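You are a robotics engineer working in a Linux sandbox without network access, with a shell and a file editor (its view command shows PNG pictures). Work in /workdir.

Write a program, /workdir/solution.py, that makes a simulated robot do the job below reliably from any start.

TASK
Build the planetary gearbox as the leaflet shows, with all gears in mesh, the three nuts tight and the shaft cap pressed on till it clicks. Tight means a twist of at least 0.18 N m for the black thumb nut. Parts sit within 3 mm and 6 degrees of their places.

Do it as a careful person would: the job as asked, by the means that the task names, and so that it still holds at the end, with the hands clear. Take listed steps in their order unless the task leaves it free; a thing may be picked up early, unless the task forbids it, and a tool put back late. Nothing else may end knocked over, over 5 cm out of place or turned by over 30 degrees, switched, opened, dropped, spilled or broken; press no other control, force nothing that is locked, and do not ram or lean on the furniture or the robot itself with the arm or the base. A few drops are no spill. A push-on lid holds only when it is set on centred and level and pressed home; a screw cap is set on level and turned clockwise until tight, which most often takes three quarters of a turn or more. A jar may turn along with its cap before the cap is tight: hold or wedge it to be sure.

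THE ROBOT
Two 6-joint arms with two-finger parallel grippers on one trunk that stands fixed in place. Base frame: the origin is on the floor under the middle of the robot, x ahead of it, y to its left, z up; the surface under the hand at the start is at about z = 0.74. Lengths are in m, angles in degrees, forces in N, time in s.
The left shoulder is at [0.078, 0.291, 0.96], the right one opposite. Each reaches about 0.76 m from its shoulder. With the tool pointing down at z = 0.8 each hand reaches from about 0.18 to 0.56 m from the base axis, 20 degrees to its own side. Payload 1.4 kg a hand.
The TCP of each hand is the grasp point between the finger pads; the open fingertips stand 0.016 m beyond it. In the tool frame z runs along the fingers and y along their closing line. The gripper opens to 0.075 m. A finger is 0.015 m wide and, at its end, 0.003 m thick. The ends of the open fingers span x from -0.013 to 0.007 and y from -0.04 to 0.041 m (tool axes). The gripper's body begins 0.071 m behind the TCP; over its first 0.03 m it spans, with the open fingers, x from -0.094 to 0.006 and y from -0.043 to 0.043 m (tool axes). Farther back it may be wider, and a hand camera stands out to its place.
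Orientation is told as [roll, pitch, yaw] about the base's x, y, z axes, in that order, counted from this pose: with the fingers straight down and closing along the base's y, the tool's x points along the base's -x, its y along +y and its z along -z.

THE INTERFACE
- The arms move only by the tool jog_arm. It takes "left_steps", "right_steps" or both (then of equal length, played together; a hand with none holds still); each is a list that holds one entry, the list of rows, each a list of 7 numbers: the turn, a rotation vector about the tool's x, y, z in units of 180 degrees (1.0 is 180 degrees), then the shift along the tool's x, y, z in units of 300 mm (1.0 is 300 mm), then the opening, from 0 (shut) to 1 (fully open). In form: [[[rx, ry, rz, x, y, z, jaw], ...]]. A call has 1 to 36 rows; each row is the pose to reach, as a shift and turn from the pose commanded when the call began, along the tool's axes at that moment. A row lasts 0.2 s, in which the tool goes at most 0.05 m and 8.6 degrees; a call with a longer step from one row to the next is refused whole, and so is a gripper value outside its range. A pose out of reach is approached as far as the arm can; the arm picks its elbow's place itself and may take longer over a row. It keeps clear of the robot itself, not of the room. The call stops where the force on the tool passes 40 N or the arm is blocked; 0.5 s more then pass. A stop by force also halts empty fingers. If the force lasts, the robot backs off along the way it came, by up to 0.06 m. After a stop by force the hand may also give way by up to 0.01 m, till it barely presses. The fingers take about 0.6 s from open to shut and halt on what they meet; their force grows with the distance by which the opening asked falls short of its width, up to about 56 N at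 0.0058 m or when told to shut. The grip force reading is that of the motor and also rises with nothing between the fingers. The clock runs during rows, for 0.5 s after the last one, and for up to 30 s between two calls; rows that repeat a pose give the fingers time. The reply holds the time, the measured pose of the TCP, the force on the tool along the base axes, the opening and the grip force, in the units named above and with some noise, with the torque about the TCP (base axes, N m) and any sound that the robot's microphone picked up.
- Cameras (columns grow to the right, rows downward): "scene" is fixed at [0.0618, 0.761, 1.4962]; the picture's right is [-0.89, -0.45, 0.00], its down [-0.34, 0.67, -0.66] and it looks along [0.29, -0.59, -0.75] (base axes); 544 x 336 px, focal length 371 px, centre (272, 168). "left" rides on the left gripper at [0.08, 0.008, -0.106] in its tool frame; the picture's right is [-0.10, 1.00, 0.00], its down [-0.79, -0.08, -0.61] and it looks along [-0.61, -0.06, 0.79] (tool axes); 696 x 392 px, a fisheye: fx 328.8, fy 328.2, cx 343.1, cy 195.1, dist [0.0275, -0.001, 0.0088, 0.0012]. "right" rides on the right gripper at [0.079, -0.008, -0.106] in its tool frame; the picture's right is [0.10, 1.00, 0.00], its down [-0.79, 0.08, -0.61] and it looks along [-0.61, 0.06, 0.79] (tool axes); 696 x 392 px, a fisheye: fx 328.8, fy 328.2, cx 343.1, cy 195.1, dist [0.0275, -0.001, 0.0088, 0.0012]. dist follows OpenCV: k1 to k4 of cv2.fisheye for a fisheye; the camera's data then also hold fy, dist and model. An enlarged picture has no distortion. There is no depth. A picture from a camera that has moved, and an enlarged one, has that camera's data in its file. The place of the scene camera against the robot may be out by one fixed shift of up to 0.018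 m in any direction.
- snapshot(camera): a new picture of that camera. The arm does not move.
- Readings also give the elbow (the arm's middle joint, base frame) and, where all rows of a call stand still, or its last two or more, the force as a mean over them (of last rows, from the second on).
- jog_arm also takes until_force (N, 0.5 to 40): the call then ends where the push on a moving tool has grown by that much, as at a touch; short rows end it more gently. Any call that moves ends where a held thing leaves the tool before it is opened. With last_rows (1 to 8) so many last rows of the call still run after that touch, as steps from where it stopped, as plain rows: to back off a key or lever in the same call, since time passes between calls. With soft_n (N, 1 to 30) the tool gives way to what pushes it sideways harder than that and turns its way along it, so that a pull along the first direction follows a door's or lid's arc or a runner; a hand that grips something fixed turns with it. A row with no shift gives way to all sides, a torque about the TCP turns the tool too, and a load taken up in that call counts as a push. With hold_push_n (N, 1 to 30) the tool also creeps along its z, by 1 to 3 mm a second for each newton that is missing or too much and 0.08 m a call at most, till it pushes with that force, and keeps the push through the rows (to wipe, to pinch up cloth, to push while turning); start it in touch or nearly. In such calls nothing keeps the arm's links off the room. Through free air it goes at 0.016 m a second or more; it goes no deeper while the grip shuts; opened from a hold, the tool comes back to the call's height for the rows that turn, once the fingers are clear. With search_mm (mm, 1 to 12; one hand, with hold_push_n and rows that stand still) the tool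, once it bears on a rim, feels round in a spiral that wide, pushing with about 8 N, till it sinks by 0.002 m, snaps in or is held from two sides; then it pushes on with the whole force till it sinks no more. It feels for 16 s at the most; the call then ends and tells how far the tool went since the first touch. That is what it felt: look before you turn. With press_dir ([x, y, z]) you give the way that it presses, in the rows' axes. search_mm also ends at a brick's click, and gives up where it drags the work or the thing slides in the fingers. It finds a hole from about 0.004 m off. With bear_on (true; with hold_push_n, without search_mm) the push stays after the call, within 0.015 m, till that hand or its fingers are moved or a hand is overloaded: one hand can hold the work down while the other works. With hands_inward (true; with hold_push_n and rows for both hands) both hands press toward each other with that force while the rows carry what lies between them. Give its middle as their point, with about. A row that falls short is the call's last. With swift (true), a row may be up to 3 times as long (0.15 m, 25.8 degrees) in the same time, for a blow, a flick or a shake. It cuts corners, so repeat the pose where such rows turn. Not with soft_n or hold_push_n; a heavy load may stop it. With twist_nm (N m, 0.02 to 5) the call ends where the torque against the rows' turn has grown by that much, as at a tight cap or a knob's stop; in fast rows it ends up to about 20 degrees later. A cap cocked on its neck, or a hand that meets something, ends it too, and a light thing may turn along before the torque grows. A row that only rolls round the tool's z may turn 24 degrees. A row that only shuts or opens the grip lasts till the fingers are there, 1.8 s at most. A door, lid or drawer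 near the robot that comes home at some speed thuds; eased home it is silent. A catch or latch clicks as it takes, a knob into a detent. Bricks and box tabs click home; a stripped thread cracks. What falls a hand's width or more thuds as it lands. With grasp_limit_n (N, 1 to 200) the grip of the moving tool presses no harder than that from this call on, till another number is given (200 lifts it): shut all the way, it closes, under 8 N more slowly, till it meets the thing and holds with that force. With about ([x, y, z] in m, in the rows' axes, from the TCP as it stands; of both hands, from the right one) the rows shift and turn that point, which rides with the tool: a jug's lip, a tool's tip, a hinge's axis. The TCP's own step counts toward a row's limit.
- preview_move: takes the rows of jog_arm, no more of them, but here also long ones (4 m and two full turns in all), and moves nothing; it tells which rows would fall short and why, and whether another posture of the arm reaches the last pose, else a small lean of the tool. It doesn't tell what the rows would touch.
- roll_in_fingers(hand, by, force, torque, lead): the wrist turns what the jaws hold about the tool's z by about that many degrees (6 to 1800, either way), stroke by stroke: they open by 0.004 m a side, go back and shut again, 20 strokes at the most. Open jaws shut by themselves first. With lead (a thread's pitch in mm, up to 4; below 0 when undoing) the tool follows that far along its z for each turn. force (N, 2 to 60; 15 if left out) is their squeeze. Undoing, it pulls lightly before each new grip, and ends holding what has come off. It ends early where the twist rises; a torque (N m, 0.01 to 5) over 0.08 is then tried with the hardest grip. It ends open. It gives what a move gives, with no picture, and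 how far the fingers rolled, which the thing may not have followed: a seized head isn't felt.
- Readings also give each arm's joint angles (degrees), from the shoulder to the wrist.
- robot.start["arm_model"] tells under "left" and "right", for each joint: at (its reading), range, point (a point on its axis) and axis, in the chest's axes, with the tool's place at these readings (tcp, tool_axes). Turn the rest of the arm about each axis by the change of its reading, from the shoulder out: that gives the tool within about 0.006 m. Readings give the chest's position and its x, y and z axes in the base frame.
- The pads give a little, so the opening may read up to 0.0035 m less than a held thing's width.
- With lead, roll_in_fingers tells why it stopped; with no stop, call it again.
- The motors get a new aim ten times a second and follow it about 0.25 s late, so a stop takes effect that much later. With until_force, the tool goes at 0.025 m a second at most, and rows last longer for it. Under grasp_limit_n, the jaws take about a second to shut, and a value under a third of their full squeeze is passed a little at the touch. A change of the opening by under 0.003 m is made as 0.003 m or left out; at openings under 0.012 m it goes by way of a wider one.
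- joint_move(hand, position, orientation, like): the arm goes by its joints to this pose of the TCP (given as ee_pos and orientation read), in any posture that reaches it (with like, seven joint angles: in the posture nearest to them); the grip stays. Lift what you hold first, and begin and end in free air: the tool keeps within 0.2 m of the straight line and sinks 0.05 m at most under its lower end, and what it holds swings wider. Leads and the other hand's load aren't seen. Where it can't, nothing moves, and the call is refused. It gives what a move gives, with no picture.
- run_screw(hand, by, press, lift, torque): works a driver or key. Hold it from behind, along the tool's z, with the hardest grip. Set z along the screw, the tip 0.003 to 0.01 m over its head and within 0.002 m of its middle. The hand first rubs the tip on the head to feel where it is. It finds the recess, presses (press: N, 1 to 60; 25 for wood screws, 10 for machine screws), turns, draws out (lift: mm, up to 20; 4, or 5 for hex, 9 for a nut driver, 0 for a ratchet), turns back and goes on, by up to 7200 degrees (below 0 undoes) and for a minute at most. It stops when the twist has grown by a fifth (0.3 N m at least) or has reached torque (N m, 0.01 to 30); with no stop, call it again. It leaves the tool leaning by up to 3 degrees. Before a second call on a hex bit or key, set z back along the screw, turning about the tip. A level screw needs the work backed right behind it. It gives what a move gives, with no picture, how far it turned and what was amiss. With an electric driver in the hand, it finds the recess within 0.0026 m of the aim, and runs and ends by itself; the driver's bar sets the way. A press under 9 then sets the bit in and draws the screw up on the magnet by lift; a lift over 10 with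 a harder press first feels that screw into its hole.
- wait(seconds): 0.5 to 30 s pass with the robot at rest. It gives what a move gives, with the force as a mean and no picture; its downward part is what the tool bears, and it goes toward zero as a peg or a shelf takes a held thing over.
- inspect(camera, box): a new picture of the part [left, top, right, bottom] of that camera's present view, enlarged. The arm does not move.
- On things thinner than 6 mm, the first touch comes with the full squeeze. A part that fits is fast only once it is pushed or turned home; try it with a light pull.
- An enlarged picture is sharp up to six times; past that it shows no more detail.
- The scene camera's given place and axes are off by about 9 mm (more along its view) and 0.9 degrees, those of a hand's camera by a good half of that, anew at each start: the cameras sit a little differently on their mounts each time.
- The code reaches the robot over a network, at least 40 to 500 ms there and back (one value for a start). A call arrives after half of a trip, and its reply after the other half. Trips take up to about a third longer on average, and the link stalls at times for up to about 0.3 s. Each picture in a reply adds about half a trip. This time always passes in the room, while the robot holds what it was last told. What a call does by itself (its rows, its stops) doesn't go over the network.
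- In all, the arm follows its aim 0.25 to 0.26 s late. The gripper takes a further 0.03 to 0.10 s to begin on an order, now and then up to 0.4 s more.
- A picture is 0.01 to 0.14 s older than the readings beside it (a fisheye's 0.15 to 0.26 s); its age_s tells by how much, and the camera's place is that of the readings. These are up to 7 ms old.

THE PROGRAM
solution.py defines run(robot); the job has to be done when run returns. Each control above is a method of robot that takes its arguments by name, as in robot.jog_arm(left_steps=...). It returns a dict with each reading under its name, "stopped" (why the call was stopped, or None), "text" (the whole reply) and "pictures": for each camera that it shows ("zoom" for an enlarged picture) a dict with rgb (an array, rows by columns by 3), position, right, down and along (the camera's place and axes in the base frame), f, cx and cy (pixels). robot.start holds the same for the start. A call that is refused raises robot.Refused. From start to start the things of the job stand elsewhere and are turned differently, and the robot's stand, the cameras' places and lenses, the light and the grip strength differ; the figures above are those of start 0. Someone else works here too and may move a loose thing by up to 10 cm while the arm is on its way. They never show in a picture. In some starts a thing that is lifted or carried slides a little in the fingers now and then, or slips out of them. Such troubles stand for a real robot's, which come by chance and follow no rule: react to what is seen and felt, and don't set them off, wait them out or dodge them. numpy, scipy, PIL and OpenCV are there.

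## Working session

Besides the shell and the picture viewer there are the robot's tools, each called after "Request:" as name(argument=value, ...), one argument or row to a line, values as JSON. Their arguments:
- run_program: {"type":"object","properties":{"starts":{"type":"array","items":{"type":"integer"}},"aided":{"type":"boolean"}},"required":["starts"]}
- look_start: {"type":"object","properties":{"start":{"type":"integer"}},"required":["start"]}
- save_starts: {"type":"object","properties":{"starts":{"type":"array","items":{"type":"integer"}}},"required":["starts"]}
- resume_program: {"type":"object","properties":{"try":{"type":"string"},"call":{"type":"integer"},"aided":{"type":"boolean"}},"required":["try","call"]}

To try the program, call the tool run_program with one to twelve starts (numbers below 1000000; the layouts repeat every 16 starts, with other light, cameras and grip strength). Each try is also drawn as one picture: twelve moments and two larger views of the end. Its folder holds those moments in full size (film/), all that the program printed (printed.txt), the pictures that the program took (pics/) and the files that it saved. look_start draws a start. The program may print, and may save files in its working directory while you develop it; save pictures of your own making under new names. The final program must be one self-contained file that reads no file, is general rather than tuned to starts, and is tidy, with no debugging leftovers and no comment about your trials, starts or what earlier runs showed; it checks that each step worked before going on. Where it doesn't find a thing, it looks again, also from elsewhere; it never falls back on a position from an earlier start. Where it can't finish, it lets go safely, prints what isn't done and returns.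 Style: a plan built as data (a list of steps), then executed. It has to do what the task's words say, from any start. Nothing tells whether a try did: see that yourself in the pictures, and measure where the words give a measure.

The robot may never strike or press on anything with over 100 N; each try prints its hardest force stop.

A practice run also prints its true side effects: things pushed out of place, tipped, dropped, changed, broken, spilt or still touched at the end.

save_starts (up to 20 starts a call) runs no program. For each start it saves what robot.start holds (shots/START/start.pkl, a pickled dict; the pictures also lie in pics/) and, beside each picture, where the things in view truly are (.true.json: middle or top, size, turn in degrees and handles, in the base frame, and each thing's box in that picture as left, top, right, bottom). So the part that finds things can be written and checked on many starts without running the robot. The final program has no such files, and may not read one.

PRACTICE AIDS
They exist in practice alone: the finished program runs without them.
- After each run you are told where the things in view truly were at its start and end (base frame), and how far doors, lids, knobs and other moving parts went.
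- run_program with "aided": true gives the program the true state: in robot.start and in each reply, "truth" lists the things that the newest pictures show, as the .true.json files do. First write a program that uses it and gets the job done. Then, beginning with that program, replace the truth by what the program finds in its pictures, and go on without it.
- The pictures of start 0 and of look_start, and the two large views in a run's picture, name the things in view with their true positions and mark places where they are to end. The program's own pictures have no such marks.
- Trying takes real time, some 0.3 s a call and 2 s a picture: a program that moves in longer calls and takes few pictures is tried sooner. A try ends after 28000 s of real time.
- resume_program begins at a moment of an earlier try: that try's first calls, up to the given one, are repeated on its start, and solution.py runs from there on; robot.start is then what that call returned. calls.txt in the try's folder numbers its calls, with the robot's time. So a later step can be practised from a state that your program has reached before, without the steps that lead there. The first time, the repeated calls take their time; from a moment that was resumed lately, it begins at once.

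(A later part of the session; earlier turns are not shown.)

```bash
cd /workdir; cat src/a_geom.py src/b_shape.py src/c_parts.py src/d_fit.py
```

```text
import itertools
import time
from collections import namedtuple

import cv2
import numpy as np
from scipy.linalg import block_diag
from scipy.spatial import ConvexHull
from scipy.spatial.transform import Rotation

# ------------------------------------------------------------------ poses (4 x 4, mm, degrees)

UP = np.array([0.0, 0.0, 1.0])


def pose(xyz=(0, 0, 0), turn=None):
    m = np.eye(4)
    m[:3, 3] = xyz
    if turn is not None:
        m[:3, :3] = turn
    return m


def spin(degrees):
    """Rotation matrix of a rotation vector given in degrees."""
    return Rotation.from_rotvec(np.asarray(degrees, float), degrees=True).as_matrix()


def rotvec(turn):
    return Rotation.from_matrix(turn[:3, :3]).as_rotvec(degrees=True)


def upright(xyz, yaw=0.0):
    return pose(xyz, spin(UP * yaw))


def inverse(m):
    return pose(-m[:3, :3].T @ m[:3, 3], m[:3, :3].T)


def apply(m, points):
    return np.asarray(points, float) @ m[:3, :3].T + m[:3, 3]


def shifted(m, xyz):
    return pose(m[:3, 3] + xyz, m[:3, :3])


def turned(m, degrees, about):
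    """The pose m turned by a rotation vector about a point."""
    r = spin(degrees)
    return pose(about + r @ (m[:3, 3] - about), r @ m[:3, :3])


def difference(m, reference):
    """Shift and turn that take the reference to m, along the reference's axes."""
    d = inverse(reference) @ m
    return np.r_[d[:3, 3], rotvec(d)]


def nudged(m, step):
    return m @ pose(step[:3], spin(step[3:]))


def yaw_of(m):
    return np.degrees(np.arctan2(m[1, 0] - m[0, 1], m[0, 0] + m[1, 1]))


def lean_of(m):
    return np.degrees(np.arccos(np.clip(m[2, 2], -1, 1)))


def wrap(angle, period=360.0):
    return (angle + period / 2) % period - period / 2


def polar(radius, degrees):
    a = np.radians(degrees)
    return np.stack([radius * np.cos(a), radius * np.sin(a)], -1)


def norm(v):
    return np.linalg.norm(v, axis=-1)
# ------------------------------------------------------------------ shapes made of upright slabs


def circle(radius, at=(0, 0)):
    return polar(radius, np.linspace(0, 360, int(24 + 2 * radius), endpoint=False)) + at


def hole(radius, at=(0, 0)):
    return circle(radius, at)[::-1]


def rotated(loop, degrees):
    return np.asarray(loop, float) @ spin(UP * degrees)[:2, :2].T


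class Slab:
    """Outlines (anticlockwise) and holes (clockwise) extruded from z0 to z1."""
    CELL = 0.25

    def __init__(self, loops, z0, z1, step=1.0, tone=0, seen=True, inner=False):
        """Its edges are sought a step apart; tone is 1 if it is brighter than what lies round it and -1 if darker."""
        self.loops = [np.asarray(loop, float) for loop in loops]
        self.z0, self.z1, self.step, self.tone, self.seen, self.inner = z0, z1, step, tone, seen, inner
        corners = np.vstack(self.loops)
        self.low = corners.min(0) - 1
        self.size = np.ceil((corners.max(0) + 1 - self.low) / self.CELL).astype(int)
        self.mask = np.zeros(self.size[::-1], np.uint8)
        cv2.fillPoly(self.mask, [np.round((loop - self.low) / self.CELL * 16).astype(np.int32)
                                 for loop in self.loops], 1, shift=4)
        self.core = cv2.erode(self.mask, cv2.getStructuringElement(cv2.MORPH_ELLIPSE, (5, 5)))
        self.middle = (corners.min(0) + corners.max(0)) / 2
        self.radius = norm(corners - self.middle).max()

    def placed(self, at):
        """This slab built in at an upright pose; an inner one then lies in deep shade."""
        loops = [rotated(loop, yaw_of(at)) + at[:2, 3] for loop in self.loops]
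        return Slab(loops, self.z0 + at[2, 3], self.z1 + at[2, 3], self.step, self.tone, self.seen and not self.inner)

    def covers(self, xy, mask):
        i = np.clip(((xy - self.low) / self.CELL + 0.5).astype(int), 0, self.size - 1)
        return mask[i[..., 1], i[..., 0]] > 0

    def holds(self, p):
        return (p[:, 2] > self.z0) & (p[:, 2] < self.z1) & self.covers(p[:, :2], self.mask)

    def hides(self, p, eye):
        """Which of the points p lie behind this slab as seen from the eye."""
        hidden = np.zeros(len(p), bool)
        margin = 0.3
        if self.z1 - self.z0 < 2 * margin:
            return hidden
        ray = eye - p
        rise = np.where(np.abs(ray[:, 2]) < 1e-6, 1e-6, ray[:, 2])
        ta, tb = (self.z0 + margin - p[:, 2]) / rise, (self.z1 - margin - p[:, 2]) / rise
        run = norm(ray[:, :2]) + 1e-6
        nearest = ((self.middle - p[:, :2]) * ray[:, :2]).sum(1) / run ** 2
        miss = norm(p[:, :2] + nearest[:, None] * ray[:, :2] - self.middle)
        half = np.sqrt(np.maximum(self.radius ** 2 - miss ** 2, 0)) / run
        t0 = np.maximum.reduce([np.minimum(ta, tb), nearest - half, np.zeros(len(p))])
        t1 = np.minimum.reduce([np.maximum(ta, tb), nearest + half, np.ones(len(p))])
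        k = np.flatnonzero(t1 > t0)
        if len(k):
            count = int(np.clip(((t1 - t0) * run)[k].max() / 1.2, 4, 30))
            t = t0[k, None] + (t1 - t0)[k, None] * np.linspace(0, 1, count)
            hidden[k] = self.covers(p[k, None, :2] + t[..., None] * ray[k, None, :2], self.core).any(1)
        return hidden

    def rims(self):
        """Rows of point, outward normal, and +1 on the top rim or -1 on the bottom rim."""
        rows = []
        for loop in self.loops:
            side = np.roll(loop, -1, 0) - loop
            ends = np.r_[0, np.cumsum(norm(side))]
            count = max(12, int(ends[-1] / self.step))
            s = (np.arange(count) + 0.5) * ends[-1] / count
            k = np.searchsorted(ends, s) - 1
            along = side[k] / norm(side[k])[:, None]
            xy = loop[k] + along * (s - ends[k])[:, None]
            for z, face in ((self.z1, 1), (self.z0, -1)):
                rows.append(np.c_[xy, np.full(count, z), along[:, 1], -along[:, 0], np.tile([0, face], (count, 1))])
        return np.vstack(rows)

    def skin(self):
        """Points all over the walls, some 2.5 mm apart."""
        xy = self.rims()
        xy = xy[xy[:, 6] > 0][::max(1, int(2.5 / self.step)), :2]
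        return np.vstack([np.c_[xy, np.full(len(xy), z)] for z in np.arange(self.z1, self.z0, -5.0)])

    def flanks(self, eye):
        """Rows as in rims, with 0 last, along the upright edges of the silhouette."""
        rows = [np.zeros((0, 7))]
        z = np.arange(self.z0 + 1, self.z1 - 0.5, self.step)
        for loop in self.loops:
            side = np.roll(loop, -1, 0) - loop
            out = np.c_[side[:, 1], -side[:, 0]] / norm(side)[:, None]
            facing = ((eye[:2] - loop) * out).sum(1) > 0
            before = np.roll(out, 1, 0)
            convex = before[:, 0] * out[:, 1] - before[:, 1] * out[:, 0] > 0
            for k in np.flatnonzero((facing != np.roll(facing, 1)) & convex):
                n = (out[k] + before[k]) / norm(out[k] + before[k])
                rows.append(np.c_[np.tile(loop[k], (len(z), 1)), z, np.tile([*n, 0, 0], (len(z), 1))])
        return np.vstack(rows)


class Shape:
    """A rigid part: its slabs, the turn after which it looks the same, and its colour."""

    def __init__(self, slabs, period=0, colour=None):
        self.slabs, self.period, self.colour = slabs, period, colour
        self.rims = [self.exposed(s, s.rims()) if s.seen else np.zeros((0, 7)) for s in slabs]
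        self.radius = max(norm(np.vstack(s.loops)).max() for s in slabs)
        self.height = max(s.z1 for s in slabs)
        self.skin = np.vstack([s.skin() for s in slabs if s.z1 - s.z0 > 1])

    def joined(self, other, at):
        """This shape with another one fixed to it, whose colour it takes on if that is a large one."""
        colour = other.colour if other.radius > self.radius / 2 else self.colour
        return Shape([*self.slabs, *(slab.placed(at) for slab in other.slabs)], self.period, colour)

    def exposed(self, slab, rows):
        probe = rows[:, :3] + rows[:, 3:6] * 0.4 - np.outer(rows[:, 6], UP) * 0.3
        buried = np.zeros(len(rows), bool)
        for other in self.slabs:
            if other is not slab:
                buried |= other.holds(probe)
        return rows[~buried]

    def hides(self, p, eye):
        hidden = np.zeros(len(p), bool)
        for slab in self.slabs:
            k = np.flatnonzero(~hidden)
            hidden[k] = slab.hides(p[k], eye)
        return hidden

    def edges(self, eye):
        """The edges in sight of the eye. Rows of point, direction along, direction away, is-silhouette, tone."""
        found = []
        for slab, rims in zip(self.slabs, self.rims):
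            if not slab.seen:
                continue
            rows = np.vstack([rims, self.exposed(slab, slab.flanks(eye))])
            point, out, face = rows[:, :3], rows[:, 3:6], rows[:, 6]
            wall, level = ((eye - point) * out).sum(1) > 0, (eye[2] - point[:, 2]) * face > 0
            silhouette = (face == 0) | (wall != level)
            along = np.where(face[:, None] == 0, UP, out @ [[0, 1, 0], [-1, 0, 0], [0, 0, 0]])
            rows = np.c_[point, along, out + np.outer(face, UP), silhouette, slab.tone * silhouette]
            found.append(rows[wall | level | (face == 0)])
        rows = np.vstack(found)
        return rows[~self.hides(rows[:, :3] + 0.15 * rows[:, 6:9] * (1, 1, 0), eye)]
# ------------------------------------------------------------------ the kit (mm; z = 0 is a part's underside)

THIRDS = (0, 120, 240)
POST_CIRCLE, PIN_CIRCLE = 62.0, 30.0
PLATE_TOP, POST_TOP, SHAFT_TOP = 14.0, 100.0, 110.0


def spoke(start, end, half_width, degrees):
    tip = polar(half_width, np.linspace(-90, 90, 7)) + [end, 0]
    return rotated([(start, -half_width), *tip, (start, half_width)], degrees)


def wedge(r0, w0, r1, w1, degrees=0):
    return rotated([(r0, -w0), (r1, -w1), (r1, w1), (r0, w0)], degrees)


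def pin(radius, at, z0, z1, step, bevel=1.0):
    return [Slab([circle(radius, at)], z0, z1 - bevel, step), Slab([circle(radius - bevel, at)], z1 - bevel - 0.5, z1, step)]


def gear(phase):
    tooth = [(11.6, -1.88), (14.2, -2.08), (17.1, -0.77), (17.1, 0.77), (14.2, 2.08), (11.6, 1.88)]
    return [Slab([np.vstack([rotated(tooth, phase + a) for a in range(0, 360, 30)])], 1.3, 8.6),
            Slab([circle(11.9)], 0.4, 9.8)]


def carrier(z):
    slabs = [Slab([circle(13), hole(4.4)], z + 0.5, z + 7.8)]
    for a in THIRDS:
        slabs += [Slab([spoke(8, PIN_CIRCLE, 8.48, a)], z + 0.5, z + 7.8), *pin(4, polar(PIN_CIRCLE, a), z + 7.8, z + 26.1, 0.7)]
    return slabs


def hexagon(radius, phase):
    return polar(radius, np.arange(0, 360, 60) + phase)


def rounded(half_x, half_y, radius):
    return np.vstack([polar(radius, a + np.linspace(0, 90, 7)) + np.sign(polar(1, a + 45)) * (half_x - radius, half_y - radius)
                      for a in range(0, 360, 90)])


FLUTES = np.arange(0, 360, 5)
SHAPES = {
    "base": Shape([Slab([circle(74.9)], 2.9, 12.9, 2.0, tone=-1),
                   Slab([wedge(42, 0.35, 49, 0.35, a) for a in range(0, 360, 15)], PLATE_TOP, PLATE_TOP + 0.01, 1.5, tone=1),
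                   *pin(4, (0, 0), PLATE_TOP, SHAFT_TOP, 2.0),
                   *(s for a in THIRDS for s in pin(2.75, polar(POST_CIRCLE, a), PLATE_TOP, POST_TOP, 2.0, 0.8))],
                  120, "black"),
    "spacer": Shape([Slab([circle(8), hole(3.38)], 0.4, 9.55, 0.5)], 0, "white"),
    "red carrier": Shape(carrier(2), 120, "red"),
    "yellow carrier": Shape([*carrier(20), *gear(15), Slab([circle(8)], 9.8, 21)], 120, "yellow"),
    "ring": Shape([Slab([circle(53.95), hole(47.9)], 0.5, 27.45, 2.0),
                   *(Slab([spoke(52, POST_CIRCLE, 8, a), hole(3.3, polar(POST_CIRCLE, a))], 0.5, 27.45) for a in THIRDS),
                   Slab([wedge(43.2, 0.83, 48.1, 3.78, a) for a in range(5, 360, 10)], 1.4, 8.4, 1.5, inner=True)],
                  120, "blue"),
    "planet": Shape([*gear(0), Slab([circle(8), hole(4.3)], 9.8, 18.7, 0.6)], 30, "orange"),
    "sun": Shape([*gear(15), Slab([circle(9)], 9.8, 34.7), Slab([hexagon(8.63, 0), hole(4.3)], 34.7, 46, 0.6)], 60, "white"),
    "bridge": Shape([Slab([circle(19.95), hole(9.55)], 0.5, 7.8),
                     *(Slab([spoke(14, POST_CIRCLE, 8.97, a), hole(3.36, polar(POST_CIRCLE, a))], 0.5, 7.8, 1.2)
                       for a in THIRDS)], 120, "blue"),
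    "nut": Shape([Slab([polar(12.35 + 0.4 * np.cos(np.radians(12 * FLUTES)), FLUTES), hole(3.4)], 4.5, 13.9, 0.7, tone=-1),
                  Slab([circle(8)], 0, 4.5, seen=False)], 30, "black"),
    "crank": Shape([Slab([circle(14), hexagon(8.94, 30)[::-1]], 0, 10.9), Slab([wedge(11, 6.9, 45, 6.9)], 0.2, 8.6),
                    Slab([circle(7, (38, 0))], 8.6, 30)], 360, "red"),
    "cap": Shape([Slab([circle(9.5)], 0, 9.1, 0.5), Slab([circle(9)], 9.1, 12, 0.5)], 0, "white"),
    "tray": Shape([Slab([rounded(149, 159, 13), rounded(146, 156, 10)[::-1]], 1, 12.5, 2.0)], 180),
    "snag": Shape([Slab([circle(3)], 0, 10)]),  # something unseen that a finger has met
}
# ------------------------------------------------------------------ fitting shapes to pictures


class View:
    """A picture without distortion, and the camera's pose when it was taken."""

    def __init__(self, rgb, f, cx, cy, camera):
        self.rgb = np.asarray(rgb, np.float32)
        self.f, self.centre, self.camera = f, np.array([cx, cy]), camera
        grey = self.rgb.mean(2, keepdims=True)
        scale = 1 / max(np.percentile(grey, 85), 40)
        self.signal = cv2.GaussianBlur(np.dstack([grey, self.rgb - grey]) * scale, (0, 0), 1.0)
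        self.fields = {}

    def project(self, points):
        p = apply(inverse(self.camera), points)
        return self.f * p[..., :2] / np.maximum(p[..., 2:], 1) + self.centre

    def ray(self, pixel):
        return self.camera[:3, :3] @ np.r_[(np.asarray(pixel) - self.centre) / self.f, 1]

    def on_level(self, pixel, z):
        ray, eye = self.ray(pixel), self.camera[:3, 3]
        return eye + ray * (z - eye[2]) / ray[2]

    def inside(self, pixels, margin=4):
        return ((pixels > margin) & (pixels < np.array(self.rgb.shape[1::-1]) - 1 - margin)).all(-1)

    def scale_at(self, point):
        """Pixels to the millimetre."""
        return self.f / apply(inverse(self.camera), point)[2]

    def directions(self, shrink):
        """Edge directions (as doubled angles) of the picture made smaller, fading with weak contrast."""
        if shrink not in self.fields:
            small = cv2.GaussianBlur(self.signal, (0, 0), 0.5 * shrink)[::shrink, ::shrink]
            gx, gy = (cv2.Sobel(small, cv2.CV_32F, *d, scale=1 / 8) for d in ((1, 0), (0, 1)))
            c, s = (gx * gx - gy * gy).sum(2), 2 * (gx * gy).sum(2)
            strength = np.hypot(c, s)
            fade = 1 / (np.sqrt(strength + 1e-9) * (np.sqrt(strength) + 0.03))
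            self.fields[shrink] = [cv2.GaussianBlur(a * fade, (0, 0), 0.7) for a in (c, s)]
        return self.fields[shrink]


class Outline:
    """The edges of a posed shape that a view should show, less those that other bodies hide."""

    def __init__(self, view, shape, at, others=()):
        eye = view.camera[:3, 3]
        rows = shape.edges(apply(inverse(at), eye))
        world = apply(at, rows[:, :3])
        keep = view.inside(view.project(world))
        for other, other_at in others:
            k = np.flatnonzero(keep)
            keep[k] = ~other.hides(apply(inverse(other_at), world[k]), apply(inverse(other_at), eye))
        self.view, rows = view, rows[keep]
        self.points, self.along, self.away, self.tone = rows[:, :3], rows[:, 3:6], rows[:, 6:9], rows[:, 10]
        self.weight = np.where(rows[:, 9] > 0, 1.0, 0.35)
        self.place(at)

    def place(self, at):
        self.pixels = self.view.project(apply(at, self.points))
        along, away = (self.view.project(apply(at, self.points + 0.05 * d)) - self.pixels for d in (self.along, self.away))
        self.normals = np.c_[along[:, 1], -along[:, 0]] / (norm(along)[:, None] + 1e-9)
        self.normals *= np.where((away * self.normals).sum(1) < 0, -1, 1)[:, None]

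    def slopes(self, at):
        """How far each edge moves across itself, in pixels, for each unit of a nudge of the pose."""
        columns = [self.view.project(apply(nudged(at, 0.01 * e), self.points)) - self.pixels for e in np.eye(6)]
        return np.stack([(c * self.normals).sum(1) for c in columns], 1) / 0.01

    def agreement(self, padded, shrink, span):
        """How well the edges' directions agree with the picture's for every shift of up to span cells."""
        cells = np.round(np.clip(self.pixels, 0, np.array(self.view.rgb.shape[1::-1]) - 1 - shrink) / shrink).astype(int)
        low, size = cells.min(0), np.ptp(cells, axis=0) + 1
        nx, ny = self.normals.T
        total = 0
        for field, value in zip(padded, (nx * nx - ny * ny, 2 * nx * ny)):
            stencil = np.zeros(size[::-1], np.float32)
            np.add.at(stencil, tuple((cells - low).T[::-1]), value * self.weight / self.weight.sum())
            window = field[low[1] + 1:low[1] + size[1] + 2 * span + 1, low[0] + 1:low[0] + size[0] + 2 * span + 1]
            total = total + cv2.matchTemplate(window, stencil, cv2.TM_CCORR)
        return total

    def peaks(self, reach):
        """Edges of the picture within reach across each edge of the shape: their offsets and strengths."""
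        s = np.arange(-reach - 2, reach + 3, dtype=np.float32)
        at = self.pixels[:, None] + s[None, :, None] * self.normals[:, None]
        side = self.normals[:, None, ::-1] * [1.5, -1.5]
        strip = sum(cv2.remap(self.view.signal, (at + k * side).astype(np.float32), None, cv2.INTER_LINEAR,
                              borderMode=cv2.BORDER_REPLICATE) for k in (-1, 0, 1)) / 3
        change = (strip[:, 2:] - strip[:, :-2]) / 2
        g = norm(change)
        a, b, c = g[:, :-2], g[:, 1:-1], g[:, 2:]
        offset = s[2:-2] + 0.5 * (a - c) / np.minimum(a - 2 * b + c, -1e-9)
        peak = (b >= a) & (b > c)
        strength = np.where(peak, b * b / (b * b + 0.015 ** 2) * (b / b.max(1, keepdims=True).clip(1e-6)) ** 0.5, 0)
        wrong_way = change[:, 1:-1, 0] * self.tone[:, None] > 0
        return np.where(peak, offset, 0), np.where(wrong_way, 0.15 * strength, strength)


class Fit:
    """A pose found in a view, its spread (covariance of a nudge), and the share of edges that agree."""

    def __init__(self, at, spread, score, count):
        self.at, self.spread, self.score, self.count = at, spread, score, count


def spread_of(shift, turn):
    return np.diag(np.r_[np.broadcast_to(shift, 3), np.broadcast_to(turn, 3)].astype(float) ** 2)


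def match(offsets, strengths, width):
    """For each edge the offset that it is drawn to, and how sure that is."""
    likely = strengths * np.exp(-0.5 * (offsets / width) ** 2)
    best = likely.argmax(1)[:, None]
    top = np.take_along_axis(likely, best, 1)[:, 0]
    return np.take_along_axis(offsets, best, 1)[:, 0], top * top / (likely.sum(1) + 0.1)


def refine(view, shape, at, prior, spread, others=(), reach=1.5):
    """Pulls a shape's edges onto the picture's from within reach (mm), weighed against a prior pose."""
    firm = np.linalg.inv(spread)
    scale = view.scale_at(at[:3, 3])
    for width in np.geomspace(max(reach * scale, 2.0), max(0.12 * scale, 0.9), 5):
        outline = Outline(view, shape, at, others)
        count = len(outline.points)
        if count < 20:
            return Fit(prior, spread, 0.0, count)
        for _ in range(3):
            offsets, strengths = outline.peaks(int(2.5 * width + 2))
            offset, sure = match(offsets, strengths, width)
            own_axes = np.kron(np.eye(2), at[:3, :3].T @ prior[:3, :3])
            slopes = outline.slopes(at) @ own_axes
            weight = sure * outline.weight / (0.1 * scale + 0.3) ** 2 * min(0.25, 60 / count)
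            information = slopes.T @ (slopes * weight[:, None]) + firm
            step = np.linalg.solve(information, slopes.T @ (weight * offset) - firm @ difference(at, prior))
            at = nudged(at, own_axes @ step)
            outline.place(at)
    near = (strengths * (np.abs(offsets) < max(1.5, 0.25 * scale))).max(1)
    return Fit(at, np.linalg.inv(information), (near * outline.weight).sum() / outline.weight.sum(), count)


def search(view, shape, at, reach, yaws=(0,), others=(), keep=3, depth=0.0):
    """The likeliest poses among shifts across (reach) and along (depth) the line of sight and turns about the axis."""
    scale = view.scale_at(at[:3, 3])
    shrink = max(1, int(round(scale * np.clip(shape.radius / 30, 0.45, 1.3))))
    span = int(np.ceil(reach * scale / shrink))
    padded = [np.pad(a, span + 1) for a in view.directions(shrink)]
    ray = at[:3, 3] - view.camera[:3, 3]
    step = 1.5 * shrink / scale / shape.radius
    count = int(depth / norm(ray) / step + 0.5)
    found = []
    for yaw in yaws:
        outline = Outline(view, shape, at @ upright((0, 0, 0), yaw), others)
        for farther in step * np.arange(-count, count + 1) if len(outline.points) >= 20 else ():
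            trial = shifted(at @ upright((0, 0, 0), yaw), farther * ray)
            outline.place(trial)
            total = outline.agreement(padded, shrink, span)
            tops = np.argwhere(total == cv2.dilate(total, np.ones((7, 7))))
            for y, x in sorted(tops, key=lambda t: -total[tuple(t)])[:keep]:
                across = np.array([x - span, y - span]) * shrink / scale
                found.append((total[y, x], yaw, across, shifted(trial, view.camera[:3, :2] @ across * (1 + farther))))
    chosen = []
    for _, yaw, across, trial in sorted(found, key=lambda f: -f[0]):
        if len(chosen) < keep and not any(norm(across - a) < 3 and abs(wrap(yaw - y, shape.period or 360)) < 9
                                          for y, a, _ in chosen):
            chosen.append((yaw, across, trial))
    return [trial for _, _, trial in chosen]


def best_fit(view, shape, expected, spread, others=(), most=30.0):
    """The best fit within the spread of an expected pose, searching where that is wide."""
    across, ray = expected[:3, :3].T @ view.camera[:3, :2], apply(inverse(expected), view.camera[:3, 3])
    depth = 2 * np.sqrt(ray @ spread[:3, :3] @ ray) / norm(ray)
    reach = min(3 * np.sqrt(np.linalg.eigvalsh(across.T @ spread[:3, :3] @ across).max()), most)
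    turn, step = min(3 * np.sqrt(spread[5, 5]), shape.period / 2), min(7.5, 150 / shape.radius)
    yaws = step * np.arange(-int(turn / step), int(turn / step) + 1)
    starts = [expected] if reach < 10 and turn < 20 else []
    if reach > 2.5 or len(yaws) > 1:
        starts += search(view, shape, expected, reach, yaws, others, 2, depth)
    firm = np.linalg.inv(spread)

    def merit(fit):
        step = difference(fit.at, expected)
        return fit.score - 0.006 * step @ firm @ step

    fits = [refine(view, shape, at, expected, spread, others, 1.2 + shape.radius * reach / 1200) for at in starts]
    return max(fits, key=merit, default=Fit(expected, spread, 0.0, 0))
```

```bash
cd /workdir; cat src/e_hand.py src/f_arm.py
```

```text
# ------------------------------------------------------------------ the hand (tool frame, mm)

JAW = 75.0


class Block:
    """A convex solid."""

    def __init__(self, corners):
        self.corners = np.array(list(corners), float)
        self.planes = np.unique(ConvexHull(self.corners).equations.round(4), axis=0)

    def crossing(self, p, direction, margin):
        """The t at which the lines p + t * direction enter and leave this solid, grown by a margin."""
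        rate = direction @ self.planes[:, :3].T
        rate = np.where(np.abs(rate) < 1e-9, 1e-9, rate)
        t = (margin - self.planes[:, 3] - p @ self.planes[:, :3].T) / rate
        return np.where(rate < 0, t, -np.inf).max(1), np.where(rate > 0, t, np.inf).min(1)

    def hides(self, p, eye):
        enter, leave = self.crossing(p, eye - p, 0.8)
        return (leave > np.maximum(enter, 0)) & (enter < 1)


def box(xs, ys, zs):
    return Block(itertools.product(xs, ys, zs))


FINGER_LEVELS = [(16, 5, -5, 2.2), (0, 7, -21, 4.7), (-30, 8, -53, 15.5), (-47, 8, -90, 23), (-56, 8, -94, 27)]
FINGER = [Block((x, y, z) for z, front, back, thickness in pair for x in (front, back) for y in (0, thickness))
          for pair in zip(FINGER_LEVELS, FINGER_LEVELS[1:])]
PALM = box((-96, 8), (-64, 64), (-105, -55))
CAMERA = Block((x, y, z) for x, z in ((66, -100), (90, -94), (110, -118), (86, -140), (66, -140)) for y in (-26, 26))
CAMERA_AND_WRIST = [CAMERA, box((-80, 66), (-34, 34), (-200, -105))]


def hand_blocks(tool, gap):
    """The blocks of the fingers and the palm, each with its pose."""
    sides = [tool @ pose((0, sign * gap / 2, 0), np.diag([1, sign, 1])) for sign in (1, -1)]
    return [(block, side) for side in sides for block in FINGER] + [(PALM, tool)]


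def headroom(tool, gap, points, margin):
    """By how much the hand has to stay above a pose if it is to come straight down clear of the points."""
    points = points[norm(points[:, :2] - tool[:2, 3]) < 190]
    need = 0.0
    for block, at in hand_blocks(tool, gap) + [(block, tool) for block in CAMERA_AND_WRIST]:
        corners = apply(at, block.corners)
        near = ((points > corners.min(0) - 2 * margin).all(1) & (points[:, :2] < corners.max(0)[:2] + 2 * margin).all(1))
        if near.any():
            enter, leave = block.crossing(apply(inverse(at), points[near]), -at[2, :3], margin)
            need = max(need, leave[leave > enter].max(initial=0))
    return need


def lowest_point(tool, gap):
    blocks = hand_blocks(tool, gap) + [(block, shifted(tool, -12 * UP)) for block in CAMERA_AND_WRIST]
    return min(apply(at, block.corners)[:, 2].min() for block, at in blocks)


class Fingertips:
    """The outline of the open fingers' ends as the hand's own camera sees it; it is fitted like a shape."""
    radius = 40.0
    LINES = [((7, 6.7, -10), (7, 4.5, 0), (0, 1, 0)), ((7, 4.5, 0), (7, 1.9, 13), (0, 1, 0)),  # from, to, direction away
             ((4.5, 2.0, 16), (4.5, 0, 15.7), (-1, 0, 1)), ((3.5, 0, 15.7), (-5, 0, 15.7), (0, -1, 0)),
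             ((-5.5, 0, 15.4), (-19.5, 0, 0.5), (0, -1, 0))]

    def __init__(self, gap):
        rows = []
        for sign, (a, b, away) in itertools.product((1, -1), np.array(self.LINES)):
            a, b, away = np.array([a + (0, gap / 2, 0), b + (0, gap / 2, 0), away]) * (1, sign, 1)
            rows += [[*(a + t * (b - a)), *((b - a) / norm(b - a)), *away, 1, -1] for t in np.linspace(0.1, 0.9, 16)]
        self.rows = np.array(rows)
        self.period = 360

    def edges(self, eye):
        return self.rows


def attitude(yaw, tilt, bank=0.0):
    """The tool's axes with the fingers down, turned by yaw, their tips swung ahead by tilt and aside by bank."""
    return Rotation.from_euler("xyz", [bank, -tilt, yaw], degrees=True).as_matrix() @ np.diag([-1.0, 1.0, -1.0])


def angles_of(tool):
    bank, pitch, yaw = Rotation.from_matrix(tool[:3, :3] @ np.diag([-1.0, 1.0, -1.0])).as_euler("xyz", degrees=True)
    return np.array([yaw, -pitch, bank])
# ------------------------------------------------------------------ what is believed of the arms and the parts


class Trouble(Exception):
    """A step didn't go as meant."""


class Belief:
    """One Gaussian over all the small corrections: the arms' errors and the places of the parts."""

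    def __init__(self):
        self.mean, self.spread = np.zeros(0), np.zeros((0, 0))

    def add(self, sigmas):
        slot = np.arange(len(sigmas)) + len(self.mean)
        self.mean = np.r_[self.mean, np.zeros(len(sigmas))]
        self.spread = block_diag(self.spread, np.diag(np.square(sigmas)))
        return slot

    def renew(self, slot, sigmas, kept=0.0):
        """Forgets all but a share of what was known of some corrections."""
        self.mean[slot] *= kept
        self.spread[slot] *= kept
        self.spread[:, slot] *= kept
        self.loosen(slot, np.sqrt(1 - kept ** 2) * np.asarray(sigmas))

    def loosen(self, slot, sigmas):
        self.spread[slot, slot] += np.square(sigmas)

    def derive(self, slot, slopes, sigmas):
        """Makes some corrections stand for a linear function of all of them, and then some."""
        change = np.eye(len(self.mean))
        change[slot] = slopes
        self.mean[slot], self.spread = 0, change @ self.spread @ change.T
        self.loosen(slot, sigmas)

    def slopes(self, seen, slots):
        """How the pose that the function seen returns is nudged by each correction."""
        now, slopes = seen(), np.zeros((6, len(self.mean)))
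        for k in set(slots):
            self.mean[k] += 1e-3
            slopes[:, k] = difference(seen(), now) / 1e-3
            self.mean[k] -= 1e-3
        return slopes

    def absorb(self, slopes, before, step, after):
        """Takes in that a pose, expected with the spread before, lay a step away with the spread after."""
        gain = self.spread @ slopes.T @ np.linalg.inv(before)
        self.mean += gain @ step
        self.spread -= gain @ (before - after) @ gain.T
        self.spread = (self.spread + self.spread.T) / 2


class Body:
    """A part, at a pose that is told from what it rests on: the room, another part or a hand."""

    def __init__(self, belief, kind):
        self.belief, self.kind, self.shape = belief, kind, SHAPES[kind]
        self.slot = belief.add(np.zeros(6))
        self.parent, self.anchor = None, pose()
        self.met, self.seat, self.wound = False, None, 0.0  # whether it was ever seen, where it sits, degrees screwed on

    def attach(self, parent, at, sigmas):
        self.parent, self.anchor = parent, inverse(parent.at()) @ at if parent else at
        self.belief.renew(self.slot, sigmas)

    def gripped(self, arm, centre, sigmas):
        """Passes into a hand, whose fingers push a point of the part into the middle between them."""
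        slopes = self.belief.slopes(lambda: inverse(arm.at()) @ self.at(), [*arm.slots(), *self.slots()])
        held = inverse(arm.at()) @ self.at()
        closing = held[1, :3]
        slopes[:3] -= np.outer(closing, closing @ slopes[:3])
        self.parent, self.anchor = arm, shifted(held, (0, -apply(held, centre)[1], 0))
        self.belief.derive(self.slot, slopes, sigmas)

    def local(self):
        return nudged(self.anchor, self.belief.mean[self.slot])

    def at(self):
        return self.parent.at() @ self.local() if self.parent else self.local()

    def slots(self):
        return [*self.slot, *(self.parent.slots() if self.parent else ())]


# ------------------------------------------------------------------ the arms

UPPER_ARM, FOREARM, WRIST, ELBOW_OFFSET = 264.0, 252.3, 73.9, 13.75
TOOL_FROM_WRIST = np.array([44.0, 0.0, 166.4])
ARM_ERRORS = [8, 8, 5, 1, 1, 0.5, 0.3, 0.6, 0.6, 2.5, 1.5, 3, 1.5, 1.5]  # footing, joint zeros, sag of the wrist
MOUNT_ERRORS = [4.5, 4.5, 7, 0.5, 0.5, 0.5]
JOINT_PLAY = [0.08, 0.04, 0.05, 0.08, 0.08, 0.1]
ELBOW_STEP = 8.0  # degrees a row
LEAST_BEND, WRIST_LIMIT = 14.0, 86.0
PICTURE_AGE = 0.3  # s


def unit(degrees, a, b):
    return np.cos(np.radians(degrees)) * a + np.sin(np.radians(degrees)) * b


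def arccos(value):
    return np.degrees(np.arccos(np.clip(value, -1, 1)))


def arctan(y, x):
    return np.degrees(np.arctan2(y, x))


def camera_of(picture):
    axes = Rotation.from_matrix(np.c_[picture["right"], picture["down"], picture["along"]])
    return pose(1000 * np.asarray(picture["position"]), axes.as_matrix())


class Arm:
    """An arm that is told true poses; it commands the readings that its learnt errors call for."""

    def __init__(self, robot, side, belief):
        self.robot, self.side, self.belief = robot, side, belief
        self.sign = 1 if side == "left" else -1
        self.shoulder = 1000 * np.array(robot.start["chest position"]) + (60, 300 * self.sign, 0)
        self.errors, self.mount_error, self.play = (belief.add(s) for s in (ARM_ERRORS, MOUNT_ERRORS, JOINT_PLAY))
        self.heard, self.mishaps = [], []
        self.read(robot.wait(seconds=0.5))
        self.lens = robot.snapshot(camera=side)["pictures"][side]
        self.mount = inverse(self.reading) @ camera_of(self.lens)
        self.command, self.opening = self.reading, JAW
        self.load, self.grip, self.adrift = None, None, False

    def read(self, reply):
        bank, pitch, yaw = reply[self.side + "_orientation"]
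        self.reading = pose(1000 * np.array(reply[self.side + "_ee_pos"]), attitude(yaw, -pitch, bank))
        self.gap = 1000 * reply[self.side + "_finger_gap"]
        self.force = np.array(reply[self.side + "_contact_force"])
        self.torque = np.array(reply[self.side + "_wrist_torque"])
        self.heard += [line for line in reply["text"].splitlines() if line.startswith("heard")]

    def posture(self, tool):
        """The bend of elbow and wrist and the roll for a reading of the tool, and each joint's point and axis."""
        x, _, z = tool[:3, :3].T
        wrist = apply(tool, -TOOL_FROM_WRIST)
        out = (wrist - self.shoulder) * (1, 1, 0)
        out /= norm(out)
        across = np.array([-out[1], out[0], 0])
        pitch = arctan(z @ out, z[2]) % 360
        shoulder, knuckle = self.shoulder + 20 * out, wrist - WRIST * unit(pitch, UP, out)
        span = knuckle - shoulder
        bend = arccos((span @ span - UPPER_ARM ** 2 - FOREARM ** 2) / (2 * UPPER_ARM * FOREARM))
        rise = arctan(span @ out, span[2]) - arccos((UPPER_ARM ** 2 + span @ span - FOREARM ** 2) / (2 * UPPER_ARM * norm(span)))
        swing = unit(pitch + 90, UP, out)
        roll = arctan(x @ np.cross(z, swing), x @ swing)
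        axes = [(self.shoulder, UP), (shoulder, across), (shoulder + UPPER_ARM * unit(rise, UP, out), across),
                (knuckle, across), (wrist, swing), (wrist, z)]
        return (bend, pitch - rise - bend - ELBOW_OFFSET, roll), axes

    def true(self, reading):
        """Where the tool really is at a reading."""
        errors = self.belief.mean[self.errors]
        _, axes = self.posture(reading)
        weight_at = apply(reading, (-44, 0, -96))
        sag = [errors[12 + k] * np.cross(weight_at - point, -0.009 * UP) @ axis for k, (point, axis) in enumerate(axes[3:5])]
        turns = errors[6:12] + self.belief.mean[self.play] + [0, 0, 0, *sag, 0]
        for (point, axis), turn in zip(axes[::-1], turns[::-1]):
            reading = turned(reading, axis * turn, point)
        return shifted(turned(reading, errors[3:6], self.shoulder), errors[:3])

    def reading_for(self, tool, rounds=3):
        reading = tool
        for _ in range(rounds):
            reading = reading @ inverse(self.true(reading)) @ tool
        return reading

    def ease(self, tool):
        """Degrees to spare before a joint's limit at a true pose; below zero it is out of reach."""
        reading = self.reading_for(tool, 1)
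        (bend, pitch, roll), _ = self.posture(reading)
        if reading[0, 3] < 170:
            return -90.0
        return min(bend - LEAST_BEND, 148 - bend, WRIST_LIMIT - abs(pitch), 115 - abs(roll))

    def relieved(self, tool):
        """A pose with the fingers swung about their tips as far as the wrist's limit calls for."""
        for _ in range(4):
            (_, pitch, _), axes = self.posture(self.reading_for(tool, 1))
            if abs(pitch) > WRIST_LIMIT + 1:
                tool = turned(tool, -0.8 * (pitch - np.sign(pitch) * WRIST_LIMIT) * axes[3][1], tool[:3, 3])
            else:
                break
        return tool

    def overhead(self, tool, level):
        """Where the hand rises to from a pose: straight up to a level or, at the end of its reach, on a slant."""
        rise, inward = max(level - tool[2, 3], 0), -np.r_[polar(1, self.bearing(tool[:3, 3])), 0]
        ends = [shifted(tool, rise * (UP + slant * inward)) for slant in np.arange(0, 0.4, 0.03)]
        return next((end for end in ends if self.posture(self.reading_for(end, 1))[0][0] > LEAST_BEND), ends[0])

    def dislike(self, tool):
        """The cost of a pose for being like those at which something went wrong."""
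        return 1.5 * sum(norm(bad[:2, 3] - tool[:2, 3]) < 40 and norm(rotvec(inverse(bad) @ tool)) < 16 for bad in self.mishaps)

    def at(self):
        return self.true(self.reading)

    def slots(self):
        return [*self.errors, *self.play]

    def camera(self):
        return self.at() @ nudged(self.mount, self.belief.mean[self.mount_error])

    def bearing(self, point):
        return arctan(*(point - self.shoulder)[1::-1])

    def aim(self):
        """The true pose that was last asked for."""
        return self.true(self.command)

    def take_bearings(self, share=0.5):
        """In free air: makes up for a share of the arm's lag, or for all of it if a stop has left the command unknown."""
        lag = difference(self.reading, self.command)
        self.command, self.adrift = nudged(self.command, lag if self.adrift or norm(lag) > 14 else share * lag), False

    def holds(self, width):
        return width - 3.5 < self.gap < width + 1

    def follow(self, path, rest=1, **options):
        """Goes through true poses and openings of the fingers, one a row, and returns the last reply."""
        start, reading, aims = self.reading, self.command, []
        for entry in [*path, *path[-1:] * rest]:
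            if np.isscalar(entry):
                self.opening = float(np.clip(entry, 0, JAW))
            else:
                reading = self.reading_for(entry)
            aims.append((reading, self.opening))
        while aims:
            steps = [(difference(reading, self.command), opening) for reading, opening in aims[:36]]
            count = next((k for k, (step, _) in enumerate(steps) if norm(step[3:]) > 168), len(steps))
            rows = [[*step[3:] / 180, *step[:3] / 300, opening / JAW] for step, opening in steps[:count]]
            reply = self.robot.jog_arm(**{self.side + "_steps": [rows]}, **options)
            self.read(reply)
            cut_short = bool(reply["stopped"]) or "out of reach" in reply["text"]
            self.command, aims = (self.reading, []) if cut_short else (aims[count - 1][0], aims[count:])
            self.adrift |= cut_short
        self.belief.renew(self.play, JOINT_PLAY, 0.85 * np.exp(-norm(difference(self.reading, start)) / 100))
        if self.load and self.opening == 0 and self.gap < self.grip.width - 4:
            raise Trouble(f"the {self.load.kind} has slipped from the fingers")
        if cut_short and not reply["stopped"] and norm(difference(self.reading, reading)) > 8:
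            raise Trouble("a pose is out of the arm's reach")
        return reply

    def line(self, start, end, stride, swing):
        """Poses from start to end, at most a stride (mm) and a swing (degrees) apart."""
        a, b = angles_of(start), angles_of(end)
        for angles, tool in ((a, start), (b, end)):
            angles[0] = self.bearing(tool[:3, 3]) + wrap(angles[0] - self.bearing(tool[:3, 3]))

        def between(share):
            tool = pose(start[:3, 3] + share * (end[:3, 3] - start[:3, 3]), attitude(*(a + share * (b - a))))
            return self.relieved(tool) if 0 < share < 1 else tool

        shares = np.linspace(0, 1, 5 + int(norm(difference(end, start)) / 25))
        marks = [between(share) for share in shares]
        steps = np.array([difference(after, before) for before, after in zip(marks, marks[1:])])
        bends = np.diff([self.posture(mark)[0][0] for mark in marks])
        rows = np.max([norm(steps[:, :3]) / stride, norm(steps[:, 3:]) / swing, np.abs(bends) / ELBOW_STEP], axis=0) + 1e-6
        ends = np.linspace(0, rows.sum(), int(rows.sum()) + 2)[1:]
        return [between(share) for share in np.interp(ends, np.r_[0, rows.cumsum()], shares)]

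    def move(self, *stations, stride=30.0, swing=7.0, dwell=1, **options):
        """Goes in straight lines through some poses, dwelling at each for some rows."""
        path, here = [], self.aim()
        for station in stations:
            if norm(difference(station, here)) > 0.5 or (station is stations[-1] and not path):
                path += [*path[-1:] * dwell, *self.line(here, station, stride, swing)]
                here = station
        return self.follow(path, **options)

    def set_opening(self, opening):
        self.follow([opening], rest=0)

    def pixels(self, points):
        """Where points show in the fisheye's picture."""
        seen = apply(inverse(self.camera()), points)
        aside = norm(seen[..., :2]) + 1e-9
        angle = np.arctan2(aside, seen[..., 2])
        angle = angle * np.polyval([*self.lens["dist"][::-1], 1], angle ** 2)
        return (angle / aside)[..., None] * seen[..., :2] * (self.lens["f"], self.lens["fy"]) + (self.lens["cx"], self.lens["cy"])

    def picture(self, control, name, **options):
        """A picture that was exposed with the arm at rest."""
        for _ in range(3):
            time.sleep(PICTURE_AGE)
            picture = control(camera=self.side, **options)["pictures"][name]
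            before, self.reading = self.reading, camera_of(picture) @ inverse(self.mount)
            dlog("     crept", difference(self.reading, before))
            if norm(difference(self.reading, before)) < 1.5:
                break
        return picture

    def overview(self):
        return self.picture(self.robot.snapshot, self.side)["rgb"]

    def look(self, point, radius):
        """An enlarged picture of the ball round a point, or of the nearest that the camera sees."""
        size = np.array(self.lens["rgb"].shape[1::-1])
        half = np.clip(self.lens["f"] * np.arctan2(radius, norm(point - self.camera()[:3, 3])), 58, size[1] / 2)
        middle = np.clip(self.pixels(point), half, size - half)
        zoom = self.picture(self.robot.inspect, "zoom", box=[int(v) for v in (*(middle - half), *(middle + half))])
        return View(zoom["rgb"], zoom["f"], zoom["cx"], zoom["cy"], self.camera())
```

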